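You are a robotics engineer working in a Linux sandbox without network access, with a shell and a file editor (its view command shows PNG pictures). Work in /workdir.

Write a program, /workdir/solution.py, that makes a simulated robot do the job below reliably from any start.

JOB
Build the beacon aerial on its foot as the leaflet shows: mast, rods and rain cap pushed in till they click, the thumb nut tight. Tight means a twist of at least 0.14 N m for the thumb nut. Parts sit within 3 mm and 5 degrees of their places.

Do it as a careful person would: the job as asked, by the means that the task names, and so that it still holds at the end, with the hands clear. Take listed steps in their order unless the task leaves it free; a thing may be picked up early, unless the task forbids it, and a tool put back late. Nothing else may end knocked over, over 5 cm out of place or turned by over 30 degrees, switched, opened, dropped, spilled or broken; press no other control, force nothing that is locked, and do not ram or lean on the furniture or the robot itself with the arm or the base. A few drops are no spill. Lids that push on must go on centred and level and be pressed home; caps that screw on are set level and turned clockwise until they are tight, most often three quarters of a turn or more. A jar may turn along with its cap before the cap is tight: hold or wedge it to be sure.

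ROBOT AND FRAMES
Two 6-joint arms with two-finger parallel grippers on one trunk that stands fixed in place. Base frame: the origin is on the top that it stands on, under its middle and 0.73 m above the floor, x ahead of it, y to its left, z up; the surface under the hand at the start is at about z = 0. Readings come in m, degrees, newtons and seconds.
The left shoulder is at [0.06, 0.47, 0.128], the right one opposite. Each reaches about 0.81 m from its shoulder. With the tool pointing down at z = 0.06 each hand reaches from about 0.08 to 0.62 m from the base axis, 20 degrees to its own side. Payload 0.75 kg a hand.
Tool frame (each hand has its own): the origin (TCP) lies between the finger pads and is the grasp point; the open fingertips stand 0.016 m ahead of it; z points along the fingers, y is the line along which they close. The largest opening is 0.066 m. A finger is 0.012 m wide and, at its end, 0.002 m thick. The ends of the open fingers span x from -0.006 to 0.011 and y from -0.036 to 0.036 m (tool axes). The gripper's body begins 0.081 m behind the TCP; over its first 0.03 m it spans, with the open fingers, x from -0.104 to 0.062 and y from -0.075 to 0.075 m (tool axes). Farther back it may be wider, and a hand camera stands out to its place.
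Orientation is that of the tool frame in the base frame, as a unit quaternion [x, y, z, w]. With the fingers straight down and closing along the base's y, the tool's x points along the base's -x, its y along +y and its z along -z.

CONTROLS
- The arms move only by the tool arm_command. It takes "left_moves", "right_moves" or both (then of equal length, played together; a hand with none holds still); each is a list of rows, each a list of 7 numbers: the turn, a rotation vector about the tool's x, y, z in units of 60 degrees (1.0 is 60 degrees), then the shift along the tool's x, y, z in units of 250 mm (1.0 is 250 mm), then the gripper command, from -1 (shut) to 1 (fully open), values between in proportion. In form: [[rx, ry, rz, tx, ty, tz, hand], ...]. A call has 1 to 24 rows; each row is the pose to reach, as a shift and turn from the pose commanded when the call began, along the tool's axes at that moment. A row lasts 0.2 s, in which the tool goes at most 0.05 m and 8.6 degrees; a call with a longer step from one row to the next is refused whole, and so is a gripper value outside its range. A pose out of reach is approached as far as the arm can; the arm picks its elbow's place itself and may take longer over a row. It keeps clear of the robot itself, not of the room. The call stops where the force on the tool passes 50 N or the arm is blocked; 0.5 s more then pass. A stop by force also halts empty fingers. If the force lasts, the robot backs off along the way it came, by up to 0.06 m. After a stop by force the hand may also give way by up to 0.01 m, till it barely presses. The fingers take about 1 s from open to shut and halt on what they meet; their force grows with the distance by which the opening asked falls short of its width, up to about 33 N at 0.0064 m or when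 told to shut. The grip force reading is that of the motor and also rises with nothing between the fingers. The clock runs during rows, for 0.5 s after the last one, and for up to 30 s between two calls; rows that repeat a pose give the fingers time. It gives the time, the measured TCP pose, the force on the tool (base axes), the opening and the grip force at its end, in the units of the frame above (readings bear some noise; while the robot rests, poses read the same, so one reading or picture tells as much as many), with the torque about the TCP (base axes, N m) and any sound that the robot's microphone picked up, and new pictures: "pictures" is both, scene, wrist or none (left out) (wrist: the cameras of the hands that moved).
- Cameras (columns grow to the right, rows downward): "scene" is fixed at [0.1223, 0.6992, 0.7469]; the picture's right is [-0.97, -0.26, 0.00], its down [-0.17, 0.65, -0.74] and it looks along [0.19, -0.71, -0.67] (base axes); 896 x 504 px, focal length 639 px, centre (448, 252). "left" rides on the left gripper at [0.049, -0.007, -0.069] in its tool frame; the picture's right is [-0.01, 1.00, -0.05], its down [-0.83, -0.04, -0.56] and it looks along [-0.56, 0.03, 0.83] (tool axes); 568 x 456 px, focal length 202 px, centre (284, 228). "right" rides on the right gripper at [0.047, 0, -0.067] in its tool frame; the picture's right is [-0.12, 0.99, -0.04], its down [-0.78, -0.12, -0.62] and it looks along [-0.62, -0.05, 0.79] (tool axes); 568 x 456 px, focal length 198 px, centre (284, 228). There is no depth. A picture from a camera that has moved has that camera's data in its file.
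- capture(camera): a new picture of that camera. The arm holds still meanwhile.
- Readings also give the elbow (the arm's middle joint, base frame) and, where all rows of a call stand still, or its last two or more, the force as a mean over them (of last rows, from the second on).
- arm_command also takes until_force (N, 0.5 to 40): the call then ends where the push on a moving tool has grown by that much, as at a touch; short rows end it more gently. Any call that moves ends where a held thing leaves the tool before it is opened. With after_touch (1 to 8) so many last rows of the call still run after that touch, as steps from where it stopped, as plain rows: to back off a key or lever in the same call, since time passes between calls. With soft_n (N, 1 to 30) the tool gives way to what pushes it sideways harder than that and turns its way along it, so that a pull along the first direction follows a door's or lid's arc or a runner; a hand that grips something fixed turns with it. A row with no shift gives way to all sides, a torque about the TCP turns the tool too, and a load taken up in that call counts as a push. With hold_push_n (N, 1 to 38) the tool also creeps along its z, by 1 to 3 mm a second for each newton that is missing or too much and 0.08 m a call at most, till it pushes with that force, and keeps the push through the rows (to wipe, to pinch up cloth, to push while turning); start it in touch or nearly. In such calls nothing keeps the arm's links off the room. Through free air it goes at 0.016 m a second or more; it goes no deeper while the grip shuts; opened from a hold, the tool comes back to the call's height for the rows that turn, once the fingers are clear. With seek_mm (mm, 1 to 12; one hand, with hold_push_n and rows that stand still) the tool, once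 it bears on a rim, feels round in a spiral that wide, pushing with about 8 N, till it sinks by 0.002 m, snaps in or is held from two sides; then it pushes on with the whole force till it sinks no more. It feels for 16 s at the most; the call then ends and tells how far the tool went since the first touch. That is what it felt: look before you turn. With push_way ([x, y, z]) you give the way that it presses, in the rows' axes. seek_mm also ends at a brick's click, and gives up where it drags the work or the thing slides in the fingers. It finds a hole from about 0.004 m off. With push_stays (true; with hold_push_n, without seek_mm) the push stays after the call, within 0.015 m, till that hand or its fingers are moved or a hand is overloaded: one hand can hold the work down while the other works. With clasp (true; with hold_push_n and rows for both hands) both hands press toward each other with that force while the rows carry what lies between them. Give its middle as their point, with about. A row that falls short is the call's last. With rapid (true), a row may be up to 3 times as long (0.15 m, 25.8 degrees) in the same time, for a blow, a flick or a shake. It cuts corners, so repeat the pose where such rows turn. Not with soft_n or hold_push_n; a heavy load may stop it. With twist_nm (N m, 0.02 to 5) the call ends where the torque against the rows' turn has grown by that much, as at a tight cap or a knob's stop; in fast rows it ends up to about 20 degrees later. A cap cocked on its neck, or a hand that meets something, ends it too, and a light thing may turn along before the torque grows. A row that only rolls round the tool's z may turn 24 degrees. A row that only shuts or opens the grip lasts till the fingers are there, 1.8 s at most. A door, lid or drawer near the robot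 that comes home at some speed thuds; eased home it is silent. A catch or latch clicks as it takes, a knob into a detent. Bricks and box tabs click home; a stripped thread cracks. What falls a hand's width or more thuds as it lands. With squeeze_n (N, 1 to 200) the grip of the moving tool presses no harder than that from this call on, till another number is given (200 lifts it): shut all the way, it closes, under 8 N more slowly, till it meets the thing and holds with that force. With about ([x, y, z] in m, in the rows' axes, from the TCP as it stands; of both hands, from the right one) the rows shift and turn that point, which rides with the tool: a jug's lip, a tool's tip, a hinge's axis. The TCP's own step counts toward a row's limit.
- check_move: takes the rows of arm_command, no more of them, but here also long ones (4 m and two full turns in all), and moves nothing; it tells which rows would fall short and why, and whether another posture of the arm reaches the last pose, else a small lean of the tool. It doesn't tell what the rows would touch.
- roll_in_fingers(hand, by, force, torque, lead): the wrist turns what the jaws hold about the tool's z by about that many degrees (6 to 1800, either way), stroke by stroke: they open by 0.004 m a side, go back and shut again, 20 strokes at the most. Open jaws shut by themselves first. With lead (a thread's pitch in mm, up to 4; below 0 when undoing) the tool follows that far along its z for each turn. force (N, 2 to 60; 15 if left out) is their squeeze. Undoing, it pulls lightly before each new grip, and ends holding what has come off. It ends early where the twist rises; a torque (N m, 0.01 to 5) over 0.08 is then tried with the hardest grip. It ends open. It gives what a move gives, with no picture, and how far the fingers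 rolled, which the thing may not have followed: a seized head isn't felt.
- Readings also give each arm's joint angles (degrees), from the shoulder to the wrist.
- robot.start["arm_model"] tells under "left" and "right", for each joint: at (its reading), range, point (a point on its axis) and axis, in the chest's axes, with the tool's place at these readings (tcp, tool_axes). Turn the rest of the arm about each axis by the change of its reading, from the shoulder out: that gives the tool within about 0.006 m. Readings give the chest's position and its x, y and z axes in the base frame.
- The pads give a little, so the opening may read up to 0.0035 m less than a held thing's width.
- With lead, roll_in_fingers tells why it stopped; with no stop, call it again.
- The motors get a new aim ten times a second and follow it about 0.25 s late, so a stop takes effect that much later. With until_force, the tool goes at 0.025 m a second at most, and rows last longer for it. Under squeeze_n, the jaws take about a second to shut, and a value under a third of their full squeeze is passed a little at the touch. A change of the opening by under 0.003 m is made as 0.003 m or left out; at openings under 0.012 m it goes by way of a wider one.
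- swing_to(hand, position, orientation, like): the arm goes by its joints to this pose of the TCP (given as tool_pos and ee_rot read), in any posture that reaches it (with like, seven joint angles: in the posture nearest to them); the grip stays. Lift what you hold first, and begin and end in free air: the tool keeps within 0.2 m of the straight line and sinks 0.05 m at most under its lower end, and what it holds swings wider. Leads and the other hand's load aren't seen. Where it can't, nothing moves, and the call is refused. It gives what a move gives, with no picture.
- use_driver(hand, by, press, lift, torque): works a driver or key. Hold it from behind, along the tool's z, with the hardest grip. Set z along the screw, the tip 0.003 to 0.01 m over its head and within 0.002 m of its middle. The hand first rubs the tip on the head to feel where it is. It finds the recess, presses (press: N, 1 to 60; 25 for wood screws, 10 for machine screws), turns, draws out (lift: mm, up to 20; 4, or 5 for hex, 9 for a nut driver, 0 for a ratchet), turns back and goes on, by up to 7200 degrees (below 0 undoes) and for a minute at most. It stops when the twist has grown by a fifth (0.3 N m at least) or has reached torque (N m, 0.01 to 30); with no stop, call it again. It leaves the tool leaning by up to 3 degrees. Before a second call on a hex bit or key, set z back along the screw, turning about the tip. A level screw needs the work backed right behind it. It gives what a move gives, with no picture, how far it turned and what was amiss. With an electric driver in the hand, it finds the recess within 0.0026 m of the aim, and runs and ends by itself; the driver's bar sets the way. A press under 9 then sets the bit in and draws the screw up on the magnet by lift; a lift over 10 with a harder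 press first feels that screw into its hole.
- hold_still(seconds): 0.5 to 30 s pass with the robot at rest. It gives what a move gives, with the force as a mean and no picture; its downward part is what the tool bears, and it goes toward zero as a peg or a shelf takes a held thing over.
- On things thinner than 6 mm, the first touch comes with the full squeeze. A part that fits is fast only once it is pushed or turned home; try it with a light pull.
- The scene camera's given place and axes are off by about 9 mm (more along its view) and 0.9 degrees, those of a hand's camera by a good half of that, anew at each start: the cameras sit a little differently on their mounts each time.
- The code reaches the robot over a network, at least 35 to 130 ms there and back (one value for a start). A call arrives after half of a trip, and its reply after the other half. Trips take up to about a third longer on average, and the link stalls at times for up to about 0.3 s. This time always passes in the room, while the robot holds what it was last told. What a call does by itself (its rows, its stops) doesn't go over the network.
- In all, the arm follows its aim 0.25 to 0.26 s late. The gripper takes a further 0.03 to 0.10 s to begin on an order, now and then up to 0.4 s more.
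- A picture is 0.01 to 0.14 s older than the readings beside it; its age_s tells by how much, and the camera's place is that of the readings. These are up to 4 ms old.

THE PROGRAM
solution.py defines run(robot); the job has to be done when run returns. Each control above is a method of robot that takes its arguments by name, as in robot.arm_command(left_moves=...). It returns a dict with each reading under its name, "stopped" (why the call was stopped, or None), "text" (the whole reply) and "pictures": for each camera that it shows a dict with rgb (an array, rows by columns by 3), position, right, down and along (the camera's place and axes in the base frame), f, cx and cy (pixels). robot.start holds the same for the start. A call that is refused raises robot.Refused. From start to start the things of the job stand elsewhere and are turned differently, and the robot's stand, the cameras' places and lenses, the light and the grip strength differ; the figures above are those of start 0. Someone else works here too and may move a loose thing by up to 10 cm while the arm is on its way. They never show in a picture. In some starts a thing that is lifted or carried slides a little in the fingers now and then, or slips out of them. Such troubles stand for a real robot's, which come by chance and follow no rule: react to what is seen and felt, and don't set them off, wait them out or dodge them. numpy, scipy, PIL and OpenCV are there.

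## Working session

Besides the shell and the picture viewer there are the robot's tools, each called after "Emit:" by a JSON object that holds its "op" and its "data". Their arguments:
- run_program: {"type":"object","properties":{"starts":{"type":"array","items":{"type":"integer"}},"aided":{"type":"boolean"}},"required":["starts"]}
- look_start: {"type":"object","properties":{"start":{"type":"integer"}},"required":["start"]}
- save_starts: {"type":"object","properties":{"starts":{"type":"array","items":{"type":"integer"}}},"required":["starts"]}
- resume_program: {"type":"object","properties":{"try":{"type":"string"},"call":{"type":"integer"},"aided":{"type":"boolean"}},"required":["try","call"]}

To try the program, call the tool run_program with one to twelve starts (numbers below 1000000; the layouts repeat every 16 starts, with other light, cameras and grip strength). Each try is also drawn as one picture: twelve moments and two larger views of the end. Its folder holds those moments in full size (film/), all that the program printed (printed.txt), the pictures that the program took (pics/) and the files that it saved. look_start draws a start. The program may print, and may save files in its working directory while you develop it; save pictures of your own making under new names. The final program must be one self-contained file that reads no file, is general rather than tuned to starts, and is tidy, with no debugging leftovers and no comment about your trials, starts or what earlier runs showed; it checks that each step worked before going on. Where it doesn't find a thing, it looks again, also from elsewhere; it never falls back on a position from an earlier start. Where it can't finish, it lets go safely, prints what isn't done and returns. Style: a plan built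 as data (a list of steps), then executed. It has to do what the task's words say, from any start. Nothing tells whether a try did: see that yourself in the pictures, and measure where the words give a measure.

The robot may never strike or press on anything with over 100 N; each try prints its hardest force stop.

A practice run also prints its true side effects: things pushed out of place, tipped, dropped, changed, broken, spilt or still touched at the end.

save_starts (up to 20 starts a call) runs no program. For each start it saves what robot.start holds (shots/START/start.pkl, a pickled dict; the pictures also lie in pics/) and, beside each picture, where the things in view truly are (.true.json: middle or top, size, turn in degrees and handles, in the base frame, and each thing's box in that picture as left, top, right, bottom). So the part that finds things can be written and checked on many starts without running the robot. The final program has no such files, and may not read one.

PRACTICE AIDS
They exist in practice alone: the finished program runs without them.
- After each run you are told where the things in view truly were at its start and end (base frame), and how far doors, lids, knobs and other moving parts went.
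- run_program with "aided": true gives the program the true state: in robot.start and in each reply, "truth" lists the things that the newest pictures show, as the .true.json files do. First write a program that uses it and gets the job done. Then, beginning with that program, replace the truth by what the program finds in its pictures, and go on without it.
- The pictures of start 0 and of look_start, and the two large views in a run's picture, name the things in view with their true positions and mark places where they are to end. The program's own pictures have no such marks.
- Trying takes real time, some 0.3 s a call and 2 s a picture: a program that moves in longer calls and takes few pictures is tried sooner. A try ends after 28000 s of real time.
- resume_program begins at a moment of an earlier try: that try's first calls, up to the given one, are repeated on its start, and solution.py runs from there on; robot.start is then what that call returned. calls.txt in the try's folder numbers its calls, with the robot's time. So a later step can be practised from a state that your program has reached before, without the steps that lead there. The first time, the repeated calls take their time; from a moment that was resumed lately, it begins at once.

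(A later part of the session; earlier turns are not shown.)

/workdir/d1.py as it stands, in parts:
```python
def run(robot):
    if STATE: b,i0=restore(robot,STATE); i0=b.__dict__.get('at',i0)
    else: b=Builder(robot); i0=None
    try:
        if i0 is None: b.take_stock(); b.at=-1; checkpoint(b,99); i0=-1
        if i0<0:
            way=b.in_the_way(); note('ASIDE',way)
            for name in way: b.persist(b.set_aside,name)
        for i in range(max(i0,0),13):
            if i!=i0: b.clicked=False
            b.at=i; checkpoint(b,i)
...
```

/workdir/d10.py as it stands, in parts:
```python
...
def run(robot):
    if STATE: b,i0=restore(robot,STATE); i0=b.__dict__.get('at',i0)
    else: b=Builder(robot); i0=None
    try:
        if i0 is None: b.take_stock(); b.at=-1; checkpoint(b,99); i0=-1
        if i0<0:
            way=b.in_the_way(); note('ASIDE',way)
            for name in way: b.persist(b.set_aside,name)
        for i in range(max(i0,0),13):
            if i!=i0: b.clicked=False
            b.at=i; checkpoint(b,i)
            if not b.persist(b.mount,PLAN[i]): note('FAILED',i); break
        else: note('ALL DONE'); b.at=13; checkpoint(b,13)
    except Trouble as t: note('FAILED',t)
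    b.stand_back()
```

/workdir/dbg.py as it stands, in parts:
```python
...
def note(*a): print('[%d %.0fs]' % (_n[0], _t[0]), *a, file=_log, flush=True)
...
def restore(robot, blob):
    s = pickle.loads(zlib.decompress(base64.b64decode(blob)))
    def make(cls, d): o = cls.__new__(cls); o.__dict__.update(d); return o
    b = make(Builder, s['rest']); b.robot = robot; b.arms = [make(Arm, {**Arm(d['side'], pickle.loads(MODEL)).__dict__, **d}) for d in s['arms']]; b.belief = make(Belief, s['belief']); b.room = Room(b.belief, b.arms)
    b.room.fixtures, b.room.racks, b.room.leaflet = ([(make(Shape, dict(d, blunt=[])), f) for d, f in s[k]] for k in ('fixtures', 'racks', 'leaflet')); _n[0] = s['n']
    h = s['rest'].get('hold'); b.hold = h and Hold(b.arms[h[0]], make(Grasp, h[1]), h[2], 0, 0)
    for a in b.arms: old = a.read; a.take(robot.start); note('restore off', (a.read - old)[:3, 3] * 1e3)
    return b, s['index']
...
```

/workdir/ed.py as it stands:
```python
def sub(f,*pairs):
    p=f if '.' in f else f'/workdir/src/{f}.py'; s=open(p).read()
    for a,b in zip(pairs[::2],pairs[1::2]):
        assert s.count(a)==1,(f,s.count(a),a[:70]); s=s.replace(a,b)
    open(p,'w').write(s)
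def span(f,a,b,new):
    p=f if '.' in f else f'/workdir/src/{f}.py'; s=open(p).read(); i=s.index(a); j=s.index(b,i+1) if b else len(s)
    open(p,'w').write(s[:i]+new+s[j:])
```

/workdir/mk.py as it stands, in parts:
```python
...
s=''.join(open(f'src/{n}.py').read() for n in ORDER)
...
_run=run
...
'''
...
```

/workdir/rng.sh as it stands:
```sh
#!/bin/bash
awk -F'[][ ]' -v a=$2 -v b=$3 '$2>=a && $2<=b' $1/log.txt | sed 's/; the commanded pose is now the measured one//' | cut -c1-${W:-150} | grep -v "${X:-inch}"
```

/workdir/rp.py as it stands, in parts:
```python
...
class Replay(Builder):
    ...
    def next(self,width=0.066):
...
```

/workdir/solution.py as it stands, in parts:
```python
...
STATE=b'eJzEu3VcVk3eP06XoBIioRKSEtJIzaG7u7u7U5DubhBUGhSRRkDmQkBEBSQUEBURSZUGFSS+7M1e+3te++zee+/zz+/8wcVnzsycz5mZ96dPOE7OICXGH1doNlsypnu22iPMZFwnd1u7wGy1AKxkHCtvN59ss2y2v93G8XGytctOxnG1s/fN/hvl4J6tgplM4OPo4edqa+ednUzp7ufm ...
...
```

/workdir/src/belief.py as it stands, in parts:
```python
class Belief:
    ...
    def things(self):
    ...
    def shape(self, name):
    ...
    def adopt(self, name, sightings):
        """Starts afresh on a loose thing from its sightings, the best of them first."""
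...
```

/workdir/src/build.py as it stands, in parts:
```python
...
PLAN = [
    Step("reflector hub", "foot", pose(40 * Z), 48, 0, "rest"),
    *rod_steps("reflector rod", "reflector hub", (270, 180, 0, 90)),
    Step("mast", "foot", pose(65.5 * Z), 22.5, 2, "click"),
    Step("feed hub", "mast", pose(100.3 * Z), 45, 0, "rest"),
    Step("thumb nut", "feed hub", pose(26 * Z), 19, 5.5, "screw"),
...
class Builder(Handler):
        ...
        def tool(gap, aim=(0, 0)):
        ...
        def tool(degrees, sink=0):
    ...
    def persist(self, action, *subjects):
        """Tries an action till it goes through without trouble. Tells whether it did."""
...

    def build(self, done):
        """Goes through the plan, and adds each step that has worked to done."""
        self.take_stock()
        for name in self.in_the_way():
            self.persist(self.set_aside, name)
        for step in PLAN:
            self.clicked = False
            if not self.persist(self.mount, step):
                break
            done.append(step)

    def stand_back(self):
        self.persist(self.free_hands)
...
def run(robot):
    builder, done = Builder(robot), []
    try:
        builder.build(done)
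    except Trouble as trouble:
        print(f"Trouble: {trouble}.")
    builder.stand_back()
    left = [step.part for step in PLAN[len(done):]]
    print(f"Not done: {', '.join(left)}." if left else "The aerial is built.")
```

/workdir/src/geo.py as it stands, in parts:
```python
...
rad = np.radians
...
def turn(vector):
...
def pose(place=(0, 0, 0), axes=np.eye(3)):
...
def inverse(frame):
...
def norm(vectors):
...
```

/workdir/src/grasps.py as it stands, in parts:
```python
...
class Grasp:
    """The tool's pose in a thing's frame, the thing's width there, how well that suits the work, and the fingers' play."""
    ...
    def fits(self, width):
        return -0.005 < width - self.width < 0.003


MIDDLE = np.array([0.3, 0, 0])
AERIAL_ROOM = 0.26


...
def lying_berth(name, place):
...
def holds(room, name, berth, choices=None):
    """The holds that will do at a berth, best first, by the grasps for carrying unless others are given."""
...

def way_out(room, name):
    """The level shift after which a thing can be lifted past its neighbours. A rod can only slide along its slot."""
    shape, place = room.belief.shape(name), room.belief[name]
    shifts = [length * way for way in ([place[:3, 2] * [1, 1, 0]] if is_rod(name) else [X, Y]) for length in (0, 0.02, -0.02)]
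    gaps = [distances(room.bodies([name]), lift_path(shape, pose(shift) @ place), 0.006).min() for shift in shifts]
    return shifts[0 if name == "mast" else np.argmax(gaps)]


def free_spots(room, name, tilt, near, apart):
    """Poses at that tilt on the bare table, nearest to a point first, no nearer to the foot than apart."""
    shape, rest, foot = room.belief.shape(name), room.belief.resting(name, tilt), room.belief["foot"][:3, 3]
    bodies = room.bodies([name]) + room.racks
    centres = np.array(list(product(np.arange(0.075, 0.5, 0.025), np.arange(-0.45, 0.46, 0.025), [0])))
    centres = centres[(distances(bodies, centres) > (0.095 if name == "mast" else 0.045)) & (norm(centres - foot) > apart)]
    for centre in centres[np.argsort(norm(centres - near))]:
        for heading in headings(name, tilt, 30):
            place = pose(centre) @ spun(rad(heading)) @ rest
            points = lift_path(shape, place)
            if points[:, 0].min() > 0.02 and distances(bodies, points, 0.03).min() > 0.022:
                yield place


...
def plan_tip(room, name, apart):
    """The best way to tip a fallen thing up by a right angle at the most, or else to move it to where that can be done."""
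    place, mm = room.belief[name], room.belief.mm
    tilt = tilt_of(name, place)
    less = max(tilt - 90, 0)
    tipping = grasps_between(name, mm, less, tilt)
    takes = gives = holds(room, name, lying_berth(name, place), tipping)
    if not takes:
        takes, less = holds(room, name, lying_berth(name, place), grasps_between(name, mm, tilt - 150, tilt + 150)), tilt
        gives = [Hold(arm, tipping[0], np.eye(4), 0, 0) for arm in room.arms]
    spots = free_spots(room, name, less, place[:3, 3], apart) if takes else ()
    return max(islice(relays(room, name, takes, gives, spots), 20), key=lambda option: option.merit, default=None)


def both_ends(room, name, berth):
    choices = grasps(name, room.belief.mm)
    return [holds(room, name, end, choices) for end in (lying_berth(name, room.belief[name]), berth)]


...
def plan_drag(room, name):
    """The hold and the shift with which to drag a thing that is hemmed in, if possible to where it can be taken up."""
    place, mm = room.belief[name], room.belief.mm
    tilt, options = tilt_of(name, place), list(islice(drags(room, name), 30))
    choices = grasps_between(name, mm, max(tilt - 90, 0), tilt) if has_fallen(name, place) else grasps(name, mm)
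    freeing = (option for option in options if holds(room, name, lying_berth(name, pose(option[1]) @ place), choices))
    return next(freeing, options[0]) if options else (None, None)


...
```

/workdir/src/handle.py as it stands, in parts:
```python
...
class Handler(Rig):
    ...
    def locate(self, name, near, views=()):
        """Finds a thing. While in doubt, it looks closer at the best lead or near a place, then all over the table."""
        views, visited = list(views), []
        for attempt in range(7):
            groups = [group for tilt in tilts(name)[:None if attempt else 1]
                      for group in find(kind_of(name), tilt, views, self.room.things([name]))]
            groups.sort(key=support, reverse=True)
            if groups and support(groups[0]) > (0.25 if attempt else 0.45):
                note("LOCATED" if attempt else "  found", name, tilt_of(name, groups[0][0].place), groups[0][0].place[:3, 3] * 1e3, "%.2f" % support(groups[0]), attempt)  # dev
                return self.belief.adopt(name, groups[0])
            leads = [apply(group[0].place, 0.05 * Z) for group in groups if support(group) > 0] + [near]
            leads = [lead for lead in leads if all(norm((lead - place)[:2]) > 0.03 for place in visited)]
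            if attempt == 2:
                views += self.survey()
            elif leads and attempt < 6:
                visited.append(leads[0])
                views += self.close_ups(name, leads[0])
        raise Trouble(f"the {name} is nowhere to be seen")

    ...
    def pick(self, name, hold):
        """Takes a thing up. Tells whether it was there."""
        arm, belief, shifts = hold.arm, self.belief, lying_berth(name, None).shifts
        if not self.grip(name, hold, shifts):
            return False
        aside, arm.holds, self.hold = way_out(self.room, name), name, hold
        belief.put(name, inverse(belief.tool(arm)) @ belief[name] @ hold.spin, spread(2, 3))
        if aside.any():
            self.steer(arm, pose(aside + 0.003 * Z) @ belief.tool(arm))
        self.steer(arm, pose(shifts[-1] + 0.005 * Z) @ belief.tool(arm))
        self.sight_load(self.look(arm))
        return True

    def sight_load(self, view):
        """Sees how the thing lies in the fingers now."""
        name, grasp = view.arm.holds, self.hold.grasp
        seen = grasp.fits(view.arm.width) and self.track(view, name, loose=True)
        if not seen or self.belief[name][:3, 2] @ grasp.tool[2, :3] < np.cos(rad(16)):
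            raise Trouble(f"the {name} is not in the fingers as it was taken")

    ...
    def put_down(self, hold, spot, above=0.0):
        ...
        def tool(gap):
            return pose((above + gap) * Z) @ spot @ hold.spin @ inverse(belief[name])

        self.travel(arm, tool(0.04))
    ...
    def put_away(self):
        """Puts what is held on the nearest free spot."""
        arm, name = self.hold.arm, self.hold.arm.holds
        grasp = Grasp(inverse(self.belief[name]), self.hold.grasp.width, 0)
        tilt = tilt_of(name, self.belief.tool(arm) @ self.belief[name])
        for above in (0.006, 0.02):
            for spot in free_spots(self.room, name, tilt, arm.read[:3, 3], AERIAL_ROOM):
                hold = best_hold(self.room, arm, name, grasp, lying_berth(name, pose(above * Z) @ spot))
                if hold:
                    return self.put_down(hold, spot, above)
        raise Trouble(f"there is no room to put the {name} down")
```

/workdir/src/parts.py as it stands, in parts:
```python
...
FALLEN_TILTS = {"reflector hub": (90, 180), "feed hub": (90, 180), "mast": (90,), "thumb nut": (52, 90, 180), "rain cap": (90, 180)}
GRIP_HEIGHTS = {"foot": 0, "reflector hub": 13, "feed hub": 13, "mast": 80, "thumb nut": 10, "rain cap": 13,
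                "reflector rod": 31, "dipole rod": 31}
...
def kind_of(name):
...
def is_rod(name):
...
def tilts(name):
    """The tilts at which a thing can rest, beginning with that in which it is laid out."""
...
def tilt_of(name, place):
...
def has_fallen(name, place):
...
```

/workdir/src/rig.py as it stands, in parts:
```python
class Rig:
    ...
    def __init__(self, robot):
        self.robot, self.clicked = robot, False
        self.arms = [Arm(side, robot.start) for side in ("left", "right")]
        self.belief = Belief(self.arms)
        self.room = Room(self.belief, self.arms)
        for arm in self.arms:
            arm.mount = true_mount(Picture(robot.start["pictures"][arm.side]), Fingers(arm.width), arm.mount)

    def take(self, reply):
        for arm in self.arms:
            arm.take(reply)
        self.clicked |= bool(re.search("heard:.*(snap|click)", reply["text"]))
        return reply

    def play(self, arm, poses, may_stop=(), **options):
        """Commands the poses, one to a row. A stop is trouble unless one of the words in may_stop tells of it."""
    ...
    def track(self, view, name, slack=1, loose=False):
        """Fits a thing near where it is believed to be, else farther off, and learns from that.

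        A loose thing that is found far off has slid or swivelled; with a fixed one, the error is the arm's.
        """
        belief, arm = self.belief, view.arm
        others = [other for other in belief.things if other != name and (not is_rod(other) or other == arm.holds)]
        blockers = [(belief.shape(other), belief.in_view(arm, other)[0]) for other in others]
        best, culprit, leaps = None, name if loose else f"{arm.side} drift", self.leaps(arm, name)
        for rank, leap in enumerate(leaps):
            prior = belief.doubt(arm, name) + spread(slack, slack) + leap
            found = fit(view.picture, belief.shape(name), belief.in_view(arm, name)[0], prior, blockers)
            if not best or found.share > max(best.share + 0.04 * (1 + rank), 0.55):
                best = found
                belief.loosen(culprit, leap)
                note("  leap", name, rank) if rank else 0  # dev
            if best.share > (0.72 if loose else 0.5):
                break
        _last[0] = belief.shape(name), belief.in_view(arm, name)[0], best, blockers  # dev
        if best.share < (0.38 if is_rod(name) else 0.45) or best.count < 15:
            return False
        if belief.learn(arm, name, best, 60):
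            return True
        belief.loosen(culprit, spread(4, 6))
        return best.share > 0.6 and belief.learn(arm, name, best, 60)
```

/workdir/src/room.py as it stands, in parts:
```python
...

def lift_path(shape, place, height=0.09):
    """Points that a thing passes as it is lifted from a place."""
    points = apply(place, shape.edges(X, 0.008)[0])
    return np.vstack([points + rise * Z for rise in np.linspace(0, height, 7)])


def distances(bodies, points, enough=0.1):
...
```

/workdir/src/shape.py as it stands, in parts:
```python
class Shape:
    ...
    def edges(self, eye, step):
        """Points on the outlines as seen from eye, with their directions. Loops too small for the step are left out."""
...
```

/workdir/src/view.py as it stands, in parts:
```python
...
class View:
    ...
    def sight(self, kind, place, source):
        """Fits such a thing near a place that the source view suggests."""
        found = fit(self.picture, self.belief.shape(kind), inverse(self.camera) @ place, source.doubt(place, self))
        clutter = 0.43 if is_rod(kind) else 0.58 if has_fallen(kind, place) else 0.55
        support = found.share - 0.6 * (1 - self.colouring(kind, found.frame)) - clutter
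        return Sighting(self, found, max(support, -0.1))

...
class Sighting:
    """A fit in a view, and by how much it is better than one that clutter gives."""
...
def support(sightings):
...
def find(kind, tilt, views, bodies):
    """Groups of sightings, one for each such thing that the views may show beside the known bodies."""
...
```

```bash
cd /workdir && python3 - <<'E'
from ed import *
sub('view','''        """Fits such a thing near a place that the source view suggests."""
''','''        """Fits such a thing near a place that the source view suggests.

        An upturned nut has all the edges of an upright one and as many again, so its fit counts double.
        """
''','''        return Sighting(self, found, max(support, -0.1))''','''        weight = 2 if (kind, tilt_of(kind, place)) == ("thumb nut", 180) else 1
        return Sighting(self, found, max(weight * support, -0.1))''')
E
for k in dipole reflector; do grep -h "track $k rod . \(ok\|NO\)" runs/03[4-7]_*/log.txt | awk '{print $8}' | cut -d/ -f1 | awk '{printf "%.2f\n", int($1*20)/20}' | sort | uniq -c | tr '\n' ' ' | tr -s ' '; echo; done; grep -h "found.*rod\|LOCATED.*rod" runs/03[4-7]_*/log.txt runs/042*/log.txt | grep LOCATED | cut -c1-100 | head -50;  ./rng.sh runs/042_start70 915 990
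```

```text
 2 0.60 7 0.65 21 0.70 75 0.75 185 0.80 251 0.85 87 0.90 20 0.95 2 1.00 
 1 0.15 1 0.20 1 0.30 3 0.45 9 0.50 20 0.55 51 0.60 75 0.65 103 0.70 174 0.75 165 0.80 85 0.85 25 0.90 3 0.95 1 1.00 
[33 74s] LOCATED reflector rod 4 90.5 [139.7 358.7  23.8] 0.98 1
[33 78s] LOCATED reflector rod 4 90.5 [208.  313.2  20.7] 1.08 1
[33 74s] LOCATED reflector rod 4 90.5 [282.3 381.6  22.6] 1.20 1
[33 72s] LOCATED reflector rod 2 90.5 [138.7 357.4  22.2] 1.14 1
[39 84s] LOCATED reflector rod 3 90.5 [174.3 287.1  23.4] 1.19 1
[33 73s] LOCATED reflector rod 3 90.5 [174.9 288.1  20.9] 1.26 1
[39 86s] LOCATED reflector rod 4 90.5 [138.8 359.2  22.5] 1.03 1
[32 86s] LOCATED dipole rod 4 90.5 [ 252.9 -397.3   20.2] 1.65 1
[32 82s] LOCATED dipole rod 2 90.5 [ 161.9 -520.8   22.2] 1.46 1
[38 96s] LOCATED dipole rod 3 90.5 [ 164.2 -444.    22.9] 1.65 1
[44 110s] LOCATED dipole rod 4 90.5 [ 162.3 -483.5   24.2] 1.56 1
[33 81s] LOCATED reflector rod 3 90.5 [309.9 118.2  24.4] 1.53 1
[39 94s] LOCATED reflector rod 4 90.5 [293.  156.2  25. ] 1.32 1
[32 80s] LOCATED dipole rod 4 90.5 [ 141.3 -308.3    7. ] 1.12 1
[794 1360s] LOCATED dipole rod 1 90.5 [136.1 -48.4   4.6] 0.34 1
[933 1573s] LOCATED dipole rod 3 90.5 [ 230.2 -195.8   10.4] 0.49 1
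[1042 1720s] LOCATED dipole rod 4 90.5 [ 210.1 -184.5    4. ] 0.79 1
[773 1315s] LOCATED dipole rod 2 90.5 [  90.6 -287.9   21.3] 0.34 1
[935 1537s] LOCATED dipole rod 4 90.5 [ 177.2 -368.3   17.6] 0.32 1
[1010 1699s] LOCATED dipole rod 4 90.5 [184.1 -20.1  10.4] 2.34 3
[33 82s] LOCATED reflector rod 4 90.5 [167.7 229.3  23.8] 1.25 1
[329 554s] LOCATED reflector rod 4 90.5 [156.5 158.9   7.8] 0.41 1
[954 1637s] LOCATED dipole rod 2 90.5 [ 214.  -301.3   17.9] 1.51 3
[1045 1774s] LOCATED dipole rod 3 90.5 [ 320.6 -205.1    8.2] 1.15 1
[1104 1869s] LOCATED dipole rod 4 90.5 [ 328.2 -265.9    8.1] 0.96 1
[32 82s] LOCATED dipole rod 2 90.5 [ 164.7 -441.8   19.2] 1.54 1
[38 95s] LOCATED dipole rod 3 90.5 [ 162.8 -480.9   19.6] 1.48 1
[44 109s] LOCATED dipole rod 4 90.5 [ 161.8 -519.2   18.8] 1.22 1
[157 304s] LOCATED reflector rod 1 90.5 [272.1 -54.6   7.4] 0.61 1
[724 1234s] LOCATED dipole rod 1 90.5 [ 211.4 -349.     9.3] 0.41 1
[233 406s] LOCATED reflector rod 2 90.5 [247.1   9.6   7.6] 0.36 1
[745 1263s] LOCATED dipole rod 1 90.5 [ 251.  -113.1   17.4] 0.58 1
[189 306s] LOCATED reflector rod 2 90.5 [297.1  39.4  19.6] 0.60 2
[296 468s] LOCATED reflector rod 4 90.5 [299.5 124.8   6.8] 0.53 1
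[915 1505s]   track dipole rod 4 ok 0.81/82 [-0.6 -1.7 -0.5] [ 0.6  3.  -0. ] s 0.962
[917 1508s]   track dipole rod 4 ok 0.80/107 [-1.3  0.  -0.2] [0. 0. 0.] s 0.962
[919 1510s]   track dipole rod 4 ok 0.85/133 [-0.3 -0.2 -0.2] [ 0.  -0.1  0. ] s 0.962
[921 1513s] grip dipole rod 4 11.0 of 12.3
[923 1516s]   track dipole rod 4 ok 0.86/120 [1.9 1.1 0.2] [ 0.3 -0.7  0. ] s 0.962
[925 1519s] TEXT ['heard: thud']
[925 1519s] DRAGTEST slip dipole rod 4 4 35 [ 213.9 -221.7  148.6]
[925 1519s] TROUBLE made slip
[925 1519s] CHECKPOINT 1125
[935 1537s] LOCATED dipole rod 4 90.5 [ 177.2 -368.3   17.6] 0.32 1
[935 1537s] PLAN dipole rod 4 right -0.7 None
[937 1544s]   track dipole rod 4 ok 0.45/44 [ 0.2 -0.6 -3.3] [-0.8  0.8  0. ] s 0.963
[939 1547s]   track dipole rod 4 ok 0.41/53 [ 1.2  1.  -0.6] [ 0.7 -2.  -0. ] s 0.963
[941 1549s]   track dipole rod 4 ok 0.40/64 [ 0.7 -0.  -0.3] [-0.  -1.8  0. ] s 0.962
[943 1552s] grip dipole rod 4 9.9 of 12.3
[945 1555s]   track dipole rod 4 ok 0.41/59 [-1.6 -0.7 -1.3] [-0.6 -2.4  0. ] s 0.962
[947 1561s]   track dipole rod 4 ok 0.45/65 [-0.8  0.1  1.6] [ 0.1 -0.5 -0. ] s 0.963
[947 1561s]   track feed hub ok 0.78/145 [ 0.4  0.4 -0. ] [-0.   0.4 -0.1] s 0.962
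[949 1564s]   track dipole rod 4 ok 0.44/56 [0.2 0.1 0.1] [-0.  -1.4 -0. ] s 0.962
[949 1564s]   track feed hub ok 0.83/134 [ 0.3 -0.1  0.1] [ 0.2 -0.1  0.1] s 0.962
[951 1566s]   track dipole rod 4 NO 0.35/43 [-0.8 -1.1 -0.6] [-0.9 -4.  -0. ] s 0.962
[951 1566s] TROUBLE the dipole rod 4 is not in the fingers as it was taken
[951 1566s] CHECKPOINT 1151
[956 1604s]   track dipole rod 4 ok 0.44/62 [ 1.1 -0.8  0.3] [-0.5  0.1  0. ] s 0.962
[959 1609s] push gap 1.2 lat [ 0.5 -0.4  0. ] rot [ 0.1 -0.3  0. ] F 0.7 of 0 [-0.7 -0.5 -0.7]
[960 1610s] push gap -1.8 lat [ 0.6 -0.3  0. ] rot [ 0.4 -0.3  0. ] F -0.1 of 0 [0.5 0.  0.1]
[961 1611s] push gap -3.8 lat [ 0.4 -1.2  0. ] rot [ 0.1 -0.3  0. ] F 3.9 of 0 [-0.4 -1.2 -3.9]
[962 1612s] push gap -3.9 lat [ 0.2 -1.3  0. ] rot [ 0.1 -0.3 -0.1] F 9.1 of 0 [-0.6 -0.5 -9.1]
[965 1616s] PLAN dipole rod 4 right -0.9 None
[967 1620s]   track dipole rod 4 ok 0.46/45 [0.5 0.6 3.7] [ 0.2 -0.3  0. ] s 0.962
[969 1622s]   track dipole rod 4 ok 0.41/52 [-0.3  1.   1.6] [ 1.4 -0.7 -0. ] s 0.962
[971 1625s]   track dipole rod 4 NO 0.36/54 [0.6 2.2 0.2] [-0.1  0.2 -0. ] s 0.962
```

```bash
cd /workdir && ls shots | tr '\n' ' '; echo; ls -d runs/03[4-8]_* runs/042_* | tr '\n' ' '; echo; grep -h "found dipole" runs/03[4-7]_*/log.txt runs/042*/log.txt | awk '{print $(NF-1)}' | sort -n | tr '\n' ' '; ls runs/042_start70/pics | wc -l
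```

```text
0 1 10 100 101 102 103 104 105 106 107 108 109 11 110 111 112 113 114 115 116 117 118 119 12 120 121 122 123 124 125 126 127 128 129 13 130 131 132 133 134 135 136 137 138 139 14 15 16 17 19 2 21 242 25 259 28 3 32 37 4 44 5 6 61 7 8 9 
runs/034_start21 runs/034_start34 runs/034_start38 runs/034_start47 runs/034_start61 runs/034_start76 runs/035_start19 runs/035_start20 runs/035_start33 runs/035_start37 runs/035_start48 runs/035_start92 runs/037_start26 runs/037_start37 runs/037_start39 runs/037_start40 runs/037_start43 runs/037_start57 runs/038_start208 runs/038_start225 runs/038_start242 runs/038_start259 runs/038_start276 runs/038_start293 runs/042_start259 runs/042_start70 runs/042_start71 runs/042_start72 runs/042_start73 runs/042_start74 
0.51 0.57 0.58 0.60 0.60 0.61 0.62 0.64 0.64 0.65 0.68 0.69 0.69 0.71 0.72 0.74 0.75 0.78 0.78 0.79 0.80 0.81 0.81 0.85 0.87 0.88 0.88 0.88 0.89 0.89 0.89 0.89 0.90 0.91 0.92 0.92 0.93 0.94 0.94 0.97 0.98 0.99 1.03 1.03 1.04 1.04 1.06 1.06 1.07 1.07 1.07 1.08 1.09 1.09 1.09 1.10 1.12 1.15 1.17 1.17 1.17 1.18 1.19 1.19 1.20 1.20 1.21 1.21 1.22 1.23 1.24 1.24 1.25 1.25 1.26 1.30 1.30 1.31 1.32 1.34 1.34 1.35 1.36 1.38 1.44 1.53 1.72 1.79 522
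```

```bash
cd /workdir && cat > an85.py <<'E'
exec(open('rp.py').read())
seen=set()
runs=[r for r in sorted(glob.glob('runs/03[0-8]_start*'),reverse=True) if glob.glob('shots/'+r.split('start')[-1]) and len(glob.glob(r+'/pics/*.png'))>14 and glob.glob(r+'/pics/00[1-5]_left.png')]
runs=list({r.split('start')[-1]:r for r in runs}.values())
for r in runs[int(sys.argv[1])::2]:
    b=Replay(r); vs=[b.next() for _ in range(12)]; out=[]
    for name in ['mast']+['dipole rod %d'%i for i in (1,2,3,4)]:
        gs=sorted(find(kind_of(name),tilts(name)[0],vs,b.room.things([name])),key=support,reverse=True)
        if not gs: out.append('-'); break
        if name!='mast': out.append('%.2f(%s)'%(support(gs[0]),' '.join('%.0f'%(100*s.support) for s in gs[0][:2])+'/%d'%len(gs[0])))
        b.belief.adopt(name,gs[0])
    gs=sorted(find('dipole rod',90.5,vs,b.room.things()),key=support,reverse=True)
    print(r[5:],*out,'| false',gs and '%.2f(%.0f)'%(support(gs[0]),100*gs[0][0].support),flush=True)
E
(timeout 560 python3 an85.py 0 > v/l0.txt 2>&1 & timeout 560 python3 an85.py 1 > v/l1.txt 2>&1; wait); cat v/l0.txt v/l1.txt
```

```text
038_start259 0.44(30 9/4) 0.66(22 18/4) 0.45(30 13/3) 0.41(21 16/3) | false 0.18(10)
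035_start37 1.25(48 32/5) 1.21(38 27/5) 1.00(32 24/5) 0.62(27 27/3) | false 0.00(14)
034_start61 1.21(42 42/3) 1.19(46 39/3) 1.03(38 36/3) 0.88(34 28/3) | false -0.06(4)
032_start112 1.41(40 38/4) 1.18(45 39/3) 1.02(37 37/3) 0.71(31 30/3) | false []
032_start102 1.24(34 33/4) 1.42(41 40/4) 1.14(41 31/4) 0.30(19 10/3) | false []
032_start105 1.11(41 36/3) 0.96(40 31/3) 0.68(40 29/2) 0.27(27/1) | false 0.05(14)
030_start5 0.88(23 18/5) 0.89(36 20/4) 0.89(28 23/4) 0.69(23 21/4) | false 0.07(7)
030_start10 1.17(44 28/4) 1.35(43 34/4) 0.91(33 25/4) 0.85(37 26/3) | false -0.04(3)
038_start242 1.46(47 36/4) 1.05(43 37/3) 0.73(41 32/2) 0.40(40/1) | false 0.25(22)
035_start19 1.20(37 35/5) 1.13(37 29/4) 0.93(33 32/3) 0.75(30 28/3) | false 0.22(9)
034_start21 1.72(47 39/5) 1.26(38 32/4) 1.28(36 34/4) 1.11(39 27/4) | false -0.29(7)
032_start103 1.01(45 32/3) 1.08(39 34/3) 0.98(34 32/3) 0.98(44 28/3) | false -0.26(14)
032_start100 1.18(37 35/4) 1.08(36 35/4) 0.88(37 30/3) 0.52(26 20/4) | false 0.31(31)
032_start101 1.77(42 38/5) 1.51(38 28/5) 1.29(29 28/5) 0.71(27 27/3) | false []
031_start44 1.23(36 30/4) 0.82(33 30/3) 0.70(30 28/3) 0.79(33 27/3) | false []
```

```bash
cd /workdir && python3 - <<'E'
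from ed import *
sub('parts','''GRIP_HEIGHTS = {''','''# The share of a thing's edges that clutter can show, and the least share that a fit near its known place must find.
CLUTTER_SHARES = {"reflector rod": 0.43, "dipole rod": 0.5}
LEAST_SHARES = {"reflector rod": 0.38, "dipole rod": 0.5}
GRIP_HEIGHTS = {''')
sub('view','clutter = 0.43 if is_rod(kind) else 0.58 if has_fallen(kind, place) else 0.55','clutter = CLUTTER_SHARES.get(kind, 0.58 if has_fallen(kind, place) else 0.55)')
sub('rig','(0.38 if is_rod(name) else 0.45)','LEAST_SHARES.get(kind_of(name), 0.45)')
sub('handle','(0.25 if attempt else 0.45)','(0.25 if attempt > 1 else 0.45)')
E
grep -h "track dipole rod . \(ok\|NO\)" runs/042_*/log.txt | awk '{print $8}' | cut -d/ -f1 | awk '{printf "%.2f\n", int($1*20)/20}' | sort | uniq -c | tr '\n' ' ' | tr -s ' '; echo; ./rng.sh runs/042_start73 735 775; grep -l "pop" runs/042*/log.txt; grep -n "pop" runs/042*/log.txt
```

```text
 2 0.35 6 0.40 3 0.45 2 0.60 8 0.65 26 0.70 35 0.75 77 0.80 77 0.85 24 0.90 3 0.95 
[735 1246s] TEXT ['heard: thud']
[735 1246s] DRAGTEST slip dipole rod 1 3 17 [ 213.7 -307.2  230. ]
[735 1246s] TROUBLE made slip
[735 1246s] CHECKPOINT 935
[745 1263s] LOCATED dipole rod 1 90.5 [ 251.  -113.1   17.4] 0.58 1
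[745 1263s] PLAN dipole rod 1 right -3.7 [149.7 -14.6   6.4]
[747 1279s]   track dipole rod 1 ok 0.73/60 [-0.9  2.6  0.7] [0.3 1.5 0. ] s 0.943
[749 1282s]   track dipole rod 1 ok 0.71/68 [ 0.7  0.3 -0.3] [ 0.1  0.1 -0. ] s 0.943
[751 1284s]   track dipole rod 1 ok 0.85/93 [ 0.8 -0.  -0.5] [0.1 0.4 0. ] s 0.943
[754 1288s] grip dipole rod 1 10.9 of 12.1
[756 1291s]   leap dipole rod 1 1
[756 1291s]   track dipole rod 1 ok 0.80/79 [-7.  -0.7  0.5] [ 0.4 16.2 -0. ] s 0.943
[759 1300s]   leap dipole rod 1 1
[759 1300s]   track dipole rod 1 ok 0.88/117 [-13.9  -0.    4.9] [-0.1 27.2  0. ] s 0.943
[761 1304s] TEXT ["right hand out of reach, approached as far as the arm can: row 1 (row 1: the arm would meet the robot's body; short by 0.006 m and 
[761 1304s] TROUBLE the right arm stopped: it could not reach
[761 1304s] CHECKPOINT 961
[763 1306s] TROUBLE there is no room to put the dipole rod 1 down
[763 1306s] CHECKPOINT 963
[765 1331s] TROUBLE there is no room to put the dipole rod 1 down
[765 1331s] CHECKPOINT 965
[767 1356s] TROUBLE there is no room to put the dipole rod 1 down
[767 1356s] CHECKPOINT 967
[769 1380s] TROUBLE there is no room to put the dipole rod 1 down
[769 1380s] CHECKPOINT 969
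[769 1380s] FAILED 8
[771 1405s] TROUBLE there is no room to put the dipole rod 1 down
[771 1405s] CHECKPOINT 971
[773 1430s] TROUBLE there is no room to put the dipole rod 1 down
[773 1430s] CHECKPOINT 973
[775 1455s] TROUBLE there is no room to put the dipole rod 1 down
[775 1455s] CHECKPOINT 975
runs/042_start70/log.txt
runs/042_start70/log.txt:708:[1036 1785s] TEXT ['heard: pop']
```

```bash
cd /workdir && python3 - <<'E'
from ed import *
sub('grasps','''        return -0.005 < width - self.width < 0.003
''','''        return -0.005 < width - self.width < 0.003

    def is_kept_by(self, frame):
        """Whether a thing with that pose in the tool's frame still points about as it was gripped."""
        return frame[:3, 2] @ self.tool[2, :3] > np.cos(rad(16))
''',
'''def free_spots(''','''def lifts(room, name, place, choices):
    """The holds by which a thing can be lifted from a place; none if it would catch on the aerial's rods."""
    belief = room.belief
    rods = [(belief.shape(other), belief[other]) for other in belief.things
            if is_rod(other) and other != name and norm((belief[other] - belief["foot"])[:2, 3]) < 0.02]
    path = lift_path(belief.shape(name), pose(way_out(room, name, place)) @ place, 0.06)
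    return holds(room, name, lying_berth(name, place), choices) if distances(rods, path).min() > 0.003 else []


def free_spots(''',
'''def way_out(room, name):''','''def way_out(room, name, place):''',
'''    shape, place = room.belief.shape(name), room.belief[name]
    shifts = [length''','''    shape = room.belief.shape(name)
    shifts = [length''',
'takes = gives = holds(room, name, lying_berth(name, place), tipping)','takes = gives = lifts(room, name, place, tipping)',
'takes, less = holds(room, name, lying_berth(name, place), grasps_between','takes, less = lifts(room, name, place, grasps_between',
'    return [holds(room, name, end, choices) for end in (lying_berth(name, room.belief[name]), berth)]','    return lifts(room, name, room.belief[name], choices), holds(room, name, berth, choices)',
'if holds(room, name, lying_berth(name, pose(option[1]) @ place), choices))','if lifts(room, name, pose(option[1]) @ place, choices))')
sub('handle','way_out(self.room, name)','way_out(self.room, name, belief[name])',
'''        seen = grasp.fits(view.arm.width) and self.track(view, name, loose=True)
        if not seen or self.belief[name][:3, 2] @ grasp.tool[2, :3] < np.cos(rad(16)):
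''','''        if not (grasp.fits(view.arm.width) and self.track(view, name, loose=True) and grasp.is_kept_by(self.belief[name])):
''',
'''            return pose((above + gap) * Z) @ spot @ hold.spin @ inverse(belief[name])
''','''            grip = inverse(belief[name]) if hold.grasp.is_kept_by(belief[name]) else hold.grasp.tool
            return pose((above + gap) * Z) @ spot @ hold.spin @ grip
''',
'''        """Puts what is held on the nearest free spot."""''','''        """Puts what is held on the nearest free spot, aslant if it has swivelled too far to be laid flat."""''',
'''        grasp = Grasp(inverse(self.belief[name]), self.hold.grasp.width, 0)
''','',
'''        for above in (0.006, 0.02):
''','''        for above, slant in ((0.006, 0), (0.02, 0), (0.02, 35), (0.02, -35), (0.03, 70), (0.03, -70)):
            grasp = Grasp(inverse(self.belief[name]) @ pose(axes=turn(Y * rad(slant))), self.hold.grasp.width, 0)
''')
E
sed -n 20,72p src/shape.py; ./rng.sh runs/042_start70 1005 1045; cat mc.py
```

```text
                continue
            if kind == "square":
                angles, radius = rad([45, 135, 225, 315]), half * np.sqrt(2)
            else:
                aside = np.arccos(half / max(norm(eye[:2]), half))
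                angles, radius = np.arctan2(eye[1], eye[0]) + np.array([-aside, aside]), half
            for angle in angles:
                corner = radius * np.array([np.cos(angle), np.sin(angle), 0])
                pieces.append(line(corner + Z * low, corner + Z * high, step * max(1, (high - low) / (10 * half))))
        return [np.vstack(column) for column in zip(*pieces)]

    def hides(self, eye, points):
        """Which points lie behind or inside the solids."""
        rays = points - eye
        rays = np.where(np.abs(rays) < 1e-9, 1e-9, rays)
        hidden = np.zeros(len(points), bool)
        for kind, half, low, high in self.solids:
            half, low, high = half - 1e-4, low + 1e-4, high - 1e-4
            a, b = ([-half, -half, low] - eye) / rays, ([half, half, high] - eye) / rays
            enter, leave = np.minimum(a, b).max(1), np.maximum(a, b).min(1)
            if kind != "square":
                stretch = np.array([1, 1, half / (high - low) * (kind == "dome")])
                start, square = (eye - low * Z) * stretch, rays ** 2 @ stretch ** 2
                middle = -(rays @ (start * stretch)) / square
                within = np.sqrt(np.maximum(middle ** 2 - (start @ start - half ** 2) / square, 0))
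                enter, leave = np.maximum(enter, middle - within), np.minimum(leave, middle + within)
            hidden |= (enter < leave) & (enter < 1) & (leave > 0)
        return hidden

    def distance(self, points):
        """How far the points lie outside the solids."""
        square, radial = np.abs(points[:, :2]).max(1), norm(points[:, :2])
        return np.min([np.maximum((square if kind == "square" else radial) - half,
                                  np.maximum(low - points[:, 2], points[:, 2] - high))
                       for kind, half, low, high in self.solids], 0)


def line(start, end, step):
    count = max(2, int(norm(end - start) / step))
    return start + np.outer((np.arange(count) + 0.5) / count, end - start), np.tile(unit(end - start), (count, 1))


def loop(kind, half, place, normal, step):
    v = unit(np.cross(normal, X if abs(normal[0]) < 0.5 else Y))
    u = np.cross(v, normal)
    if kind == "square":
        corners = [place + half * (a * u + b * v) for a, b in ((1, 1), (-1, 1), (-1, -1), (1, -1))]
        sides = [line(corners[i - 1], corners[i], step) for i in range(4)]
        return [np.vstack(column) for column in zip(*sides)]
    angles = np.linspace(0, 2 * np.pi, int(2 * np.pi * half / step), endpoint=False)
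    cos, sin = np.cos(angles)[:, None], np.sin(angles)[:, None]
    return place + half * (cos * u + sin * v), cos * v - sin * u

[1010 1699s] LOCATED dipole rod 4 90.5 [184.1 -20.1  10.4] 2.34 3
[1010 1699s] DRAG dipole rod 4 right [ -4.5 -29.7  -0. ] [-19.   -2.5  51.6]
[1013 1720s]   track dipole rod 4 ok 0.65/51 [-0.1  0.3  1.5] [-0.1  1.1 -0. ] s 0.962
[1015 1723s]   track dipole rod 4 ok 0.72/67 [ 0.9  0.5 -0.3] [ 0.   0.4 -0. ] s 0.962
[1017 1725s]   track dipole rod 4 ok 0.74/75 [ 0.6  0.5 -0.2] [ 0.1  0.1 -0. ] s 0.962
[1019 1728s] grip dipole rod 4 6.4 of 7.7
[1024 1735s] PLAN dipole rod 4 right -3.2 [114.9 -74.2   6.5]
[1026 1768s]   track dipole rod 4 ok 0.65/48 [ 1.3 10.9 -0.4] [1.9 1.2 0. ] s 0.962
[1028 1770s]   track dipole rod 4 ok 0.76/65 [ 1.6  0.5 -0.3] [ 0.3 -0.6 -0. ] s 0.962
[1030 1772s]   track dipole rod 4 ok 0.71/73 [ 0.2 -0.1  0.4] [0.1 0.2 0. ] s 0.963
[1033 1777s] grip dipole rod 4 11.0 of 12.3
[1035 1780s]   leap dipole rod 4 1
[1035 1780s]   track dipole rod 4 ok 0.82/58 [-5.8  0.8  0.3] [-0.4 15.3 -0. ] s 0.963
[1035 1780s] route right 18 spare -10
[1036 1785s] TEXT ['heard: pop']
[1037 1786s]   leap dipole rod 4 1
[1037 1786s]   track dipole rod 4 ok 0.85/105 [-11.8  -0.1   3.8] [-0.3 23.8 -0. ] s 0.963
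[1042 1793s] push gap 3.2 lat [-0.1  0.2  0. ] rot [-0.  -0.2 -0.1] F 2.5 of 0 [-1.4 -0.5 -2.5]
[1045 1798s] PLAN dipole rod 4 right -0.9 None
[1045 1798s] route right 34 spare -3
# how often is there no plan for a dropped part?
exec(open('st.py').read())
from multiprocessing import Pool
import collections,os
cv2.setNumThreads(1)
RUNS=sorted(d for d in glob.glob('runs/03[457]_*') if os.path.exists(d+'/state12.pkl'))
def case(seed):
    r=np.random.default_rng(seed); run=RUNS[r.integers(len(RUNS))]; i=[0,1,2,3,4,5,6,7,8,9,10,11,12,5,6,7,12][seed%17]
    b=load(f'{run}/state{i}.pkl'); B=b.belief; s=PLAN[i]; name=s.part
    for a in b.arms: a.balks=[]; a.__dict__.setdefault('ends',None)
    while True:
        tilt=tilts(name)[r.integers(len(tilts(name)))] if name!='mast' else 90
        p=B[name][:3,3]+r.uniform()*(B['foot']-B[name])[:3,3]+r.normal(0,.04,3)
        place=pose(p*[1,1,0])@spun(r.uniform(0,6.28))@B.resting(name,tilt)
        pts=apply(place,B.shape(name).edges(X,.003)[0])
        if distances(b.room.bodies([name]),pts).min()>0 and pts[:,0].min()>-.03: break
    B.put(name,place,spread(1,1)); return b,s,tilt
def one(seed):
    b,s,tilt=case(seed); t=time.time(); c=plan_carry(b.room,s.part,s.berth(b.belief),True); res='plan' if c else 'none'
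    if not c and 'plan_drag' in globals():
        for k in range(3):
            sh=plan_drag(b.room,s.part)
            if not sh[0]: break
            b.belief.put(s.part,pose(sh[1])@b.belief[s.part],spread(1,1))
            if plan_carry(b.room,s.part,s.berth(b.belief),True): res='shove%d'%(k+1); break
    return seed,kind_of(s.part),tilt,res,time.time()-t
if __name__=='__main__':
    seeds=eval(sys.argv[1])
    with Pool(int(os.cpu_count())) as p: R=p.map(one,seeds,1)
    C=collections.defaultdict(collections.Counter)
    for _,k,t,res,_ in R: C[k,t][res]+=1
    for k in sorted(C): print(k,dict(C[k]))
    print('none',[s for s,_,_,res,_ in R if res=='none'],'time',np.mean([r[4] for r in R]),max(r[4] for r in R))
```

```bash
cd /workdir && python3 - <<'E'
from ed import *
sub('room','def lift_path(shape, place, height=0.09):','def lift_path(shape, place, height=0.09, step=0.008):','shape.edges(X, 0.008)[0])\n    return np.vstack','shape.edges(X, step)[0])\n    return np.vstack')
sub('grasps','@ place, 0.06)','@ place, 0.06, 0.002)')
E
time timeout 570 python3 mc.py "range(170)"
```

```text
('dipole rod', 90.5) {'shove1': 15, 'plan': 24, 'none': 1}
('feed hub', 0) {'plan': 5, 'none': 1}
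('feed hub', 90) {'shove1': 1, 'plan': 3}
('feed hub', 180) {'plan': 8, 'shove1': 2}
('mast', 90) {'shove1': 12, 'shove3': 1, 'plan': 4, 'shove2': 1, 'none': 2}
('rain cap', 0) {'shove1': 1, 'plan': 3}
('rain cap', 90) {'none': 3, 'plan': 2, 'shove1': 1}
('rain cap', 180) {'plan': 9, 'shove1': 1}
('reflector hub', 0) {'plan': 4}
('reflector hub', 90) {'plan': 3}
('reflector hub', 180) {'plan': 3}
('reflector rod', 90.5) {'plan': 36, 'shove1': 4}
('thumb nut', 0) {'plan': 4}
('thumb nut', 52) {'plan': 4, 'shove1': 2}
('thumb nut', 90) {'shove1': 1, 'plan': 2}
('thumb nut', 180) {'plan': 3, 'none': 3, 'shove3': 1}
none [16, 41, 59, 91, 100, 124, 131, 134, 141, 148] time 4.2346898415509395 72.90158677101135
real	6m0.998s
user	11m55.558s
sys	0m0.129s
```

```bash
cd /workdir && python3 - <<'E'
from ed import *
sub('rig','self.robot, self.clicked = robot, False','self.robot, self.clicked, self.popped = robot, False, False',
'''reply["text"]))
        return reply
''','''reply["text"]))
        self.popped |= bool(re.search("heard:.*pop", reply["text"]))
        return reply
''')
sub('build','''    def build(self, done):''','''    def mend(self, done):
        """After the pop of a part that came loose: presses on one after the other, the latest first, till one clicks."""
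        for step in reversed(done):
            if self.popped and step.finish != "screw" and self.persist(self.press_home, step):
                self.popped = not self.clicked

    def build(self, done):''',
'''            done.append(step)
''','''            done.append(step)
            self.mend(done)
''',
'''    left = [step.part for step in PLAN[len(done):]]
''','''    left = [step.part for step in PLAN[len(done):]] + ["a part that came loose"] * builder.popped
''')
for d in ('d1.py','d10.py'): sub(d,"note('FAILED',i); break\n","note('FAILED',i); break\n            b.mend(PLAN[:i+1]); note('FAILED popped') if b.popped else 0\n")
sub('dbg.py',"b = make(Builder, s['rest']); b.robot","b = make(Builder, {'popped': False, **s['rest']}); b.robot")
E
./rng.sh runs/042_start70 1045 1200 | grep -v "track\|push gap"
cat > d11.py <<'E'
def run(robot):
    b,i0=restore(robot,STATE); b.popped=True; b.mend(PLAN[:12]); note('popped',b.popped); b.stand_back()
E
python3 mk.py d11.py runs/042_start70/state12.pkl
```

```text
[1045 1798s] PLAN dipole rod 4 right -0.9 None
[1045 1798s] route right 34 spare -3
[1050 1812s]   leap dipole rod 4 2
[1054 1817s] grip dipole rod 4 11.0 of 12.3
[1075 1842s] TEXT ['heard: snap']
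[1076 1843s] TRY dipole rod 4 (0, 0) gap -2.1 True
[1079 1847s] RESULT dipole rod 4 [ 0.7 -0.1 -0.1] [-0.3  1.8  0. ]
[1079 1847s] CHECKPOINT 12
[1079 1847s] PLAN rain cap left -0.4 None
[1091 1875s] grip rain cap 39.1 of 40.4
[1095 1882s] TEXT ['heard: thud']
[1095 1882s] DRAGTEST slip rain cap 7 15 [148.8  71.5 251.4]
[1095 1882s] TROUBLE made slip
[1095 1882s] CHECKPOINT 1295
[1121 1931s] LOCATED rain cap 0 [137.3 227.6   3. ] 1.28 3
[1122 1939s] PLAN rain cap left -0.5 None
[1132 1954s] grip rain cap 39.1 of 40.4
[1154 1982s] TEXT ['heard: snap']
[1155 1984s] TRY rain cap (0, 0) gap -1.0 True
[1158 1988s] RESULT rain cap [-0.1 -0.3 -0.4] [ 0.3 -0.4  0. ]
[1158 1988s] ALL DONE
[1158 1988s] CHECKPOINT 13
resume at call 1079
2077 lines
```

Emit:
{"op": "resume_program", "data": {"try": "042_start70", "call": 1079, "aided": true}}

```text
start 70: the program ran to its end; ended at 2143 s after 202 calls; force stops 0; side effects: none; picture: runs/044_start70/film.png
truly, at the start (base frame, m): reflector hub middle [0.36, -0.137, 0.005], turned -26.0 degrees; feed hub middle [0.339, -0.323, 0.008], turned 107.0 degrees; aerial mast middle [0.291, -0.248, 0.07], turned 99.0 degrees; reflector rod middle [0.289, 0.258, 0.015], turned -117.0 degrees; reflector rod middle [0.272, 0.224, 0.015], turned -117.0 degrees; reflector rod middle [0.255, 0.189, 0.015], turned -117.0 degrees; reflector rod middle [0.237, 0.155, 0.015], turned -117.0 degrees; dipole rod middle [0.143, -0.225, 0.015], turned -69.0 degrees; dipole rod middle [0.156, -0.261, 0.015], turned -69.0 degrees; dipole rod middle [0.17, -0.297, 0.015], turned -69.0 degrees; dipole rod middle [0.183, -0.333, 0.015], turned -69.0 degrees; thumb nut middle [0.18, -0.047, 0.0], turned 126.0 degrees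; rain cap middle [0.228, 0.036, 0.007], turned 164.0 degrees; reflector rod rack middle [0.273, 0.201, 0.004], turned -117.0 degrees; mast block middle [0.291, -0.248, 0.003], turned -90.0 degrees; leaflet middle [0.588, -0.093, 0.125], turned -107.0 degrees
truly, at the end (base frame, m): reflector hub middle [0.294, -0.033, 0.043], turned 135.0 degrees; feed hub middle [0.294, -0.033, 0.169], turned 44.0 degrees; aerial mast middle [0.294, -0.033, 0.127], turned 133.0 degrees; reflector rod middle [0.363, 0.037, 0.043], turned -44.0 degrees; reflector rod middle [0.225, -0.103, 0.043], turned 135.0 degrees; reflector rod middle [0.364, -0.102, 0.043], turned -134.0 degrees; dipole rod middle [0.358, 0.029, 0.165], turned -46.0 degrees; dipole rod middle [0.233, 0.031, 0.166], turned -136.0 degrees; dipole rod middle [0.356, -0.096, 0.166], turned -136.0 degrees; dipole rod middle [0.231, -0.094, 0.166], turned 134.0 degrees; thumb nut middle [0.295, -0.033, 0.186], turned -115.0 degrees; rain cap middle [0.099, 0.176, 0.007], turned 179.0 degrees; mast block middle [0.287, -0.25, 0.003], turned -87.0 degrees; reflector rod rack middle [0.273, 0.201, 0.004], turned -116.0 degrees
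Trouble: no hand gets at the feed hub.
Trouble: no hand gets at the feed hub.
Trouble: no hand gets at the feed hub.
Trouble: no hand gets at the feed hub.
Trouble: no hand gets at the feed hub.
Trouble: no hand gets at the feed hub.
Trouble: no hand gets at the mast.
Trouble: no hand gets at the mast.
Trouble: no hand gets at the mast.
Trouble: no hand gets at the mast.
Trouble: no hand gets at the mast.
Trouble: no hand gets at the mast.
Trouble: no hand gets at the reflector rod 4.
Trouble: no hand gets at the reflector rod 4.
Trouble: no hand gets at the reflector rod 4.
Trouble: no hand gets at the reflector rod 4.
Trouble: no hand gets at the reflector rod 4.
Trouble: no hand gets at the reflector rod 4.
Trouble: no hand gets at the reflector rod 3.
Trouble: no hand gets at the reflector rod 3.
Trouble: no hand gets at the reflector rod 3.
Trouble: no hand gets at the reflector rod 3.
Trouble: no hand gets at the reflector rod 3.
Trouble: no hand gets at the reflector rod 3.
Trouble: no hand gets at the reflector rod 2.
Trouble: no hand gets at the reflector rod 2.
Trouble: no hand gets at the reflector rod 2.
Trouble: no hand gets at the reflector rod 2.
Trouble: no hand gets at the reflector rod 2.
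Trouble: no hand gets at the reflector rod 2.
Trouble: no hand gets at the reflector rod 1.
Trouble: no hand gets at the reflector rod 1.
Trouble: no hand gets at the reflector rod 1.
Trouble: no hand gets at the reflector rod 1.
Trouble: no hand gets at the reflector rod 1.
Trouble: no hand gets at the reflector rod 1.
Trouble: no hand gets at the reflector hub.
Trouble: no hand gets at the reflector hub.
Trouble: no hand gets at the reflector hub.
Trouble: no hand gets at the reflector hub.
Trouble: no hand gets at the reflector hub.
Trouble: no hand gets at the reflector hub.
```

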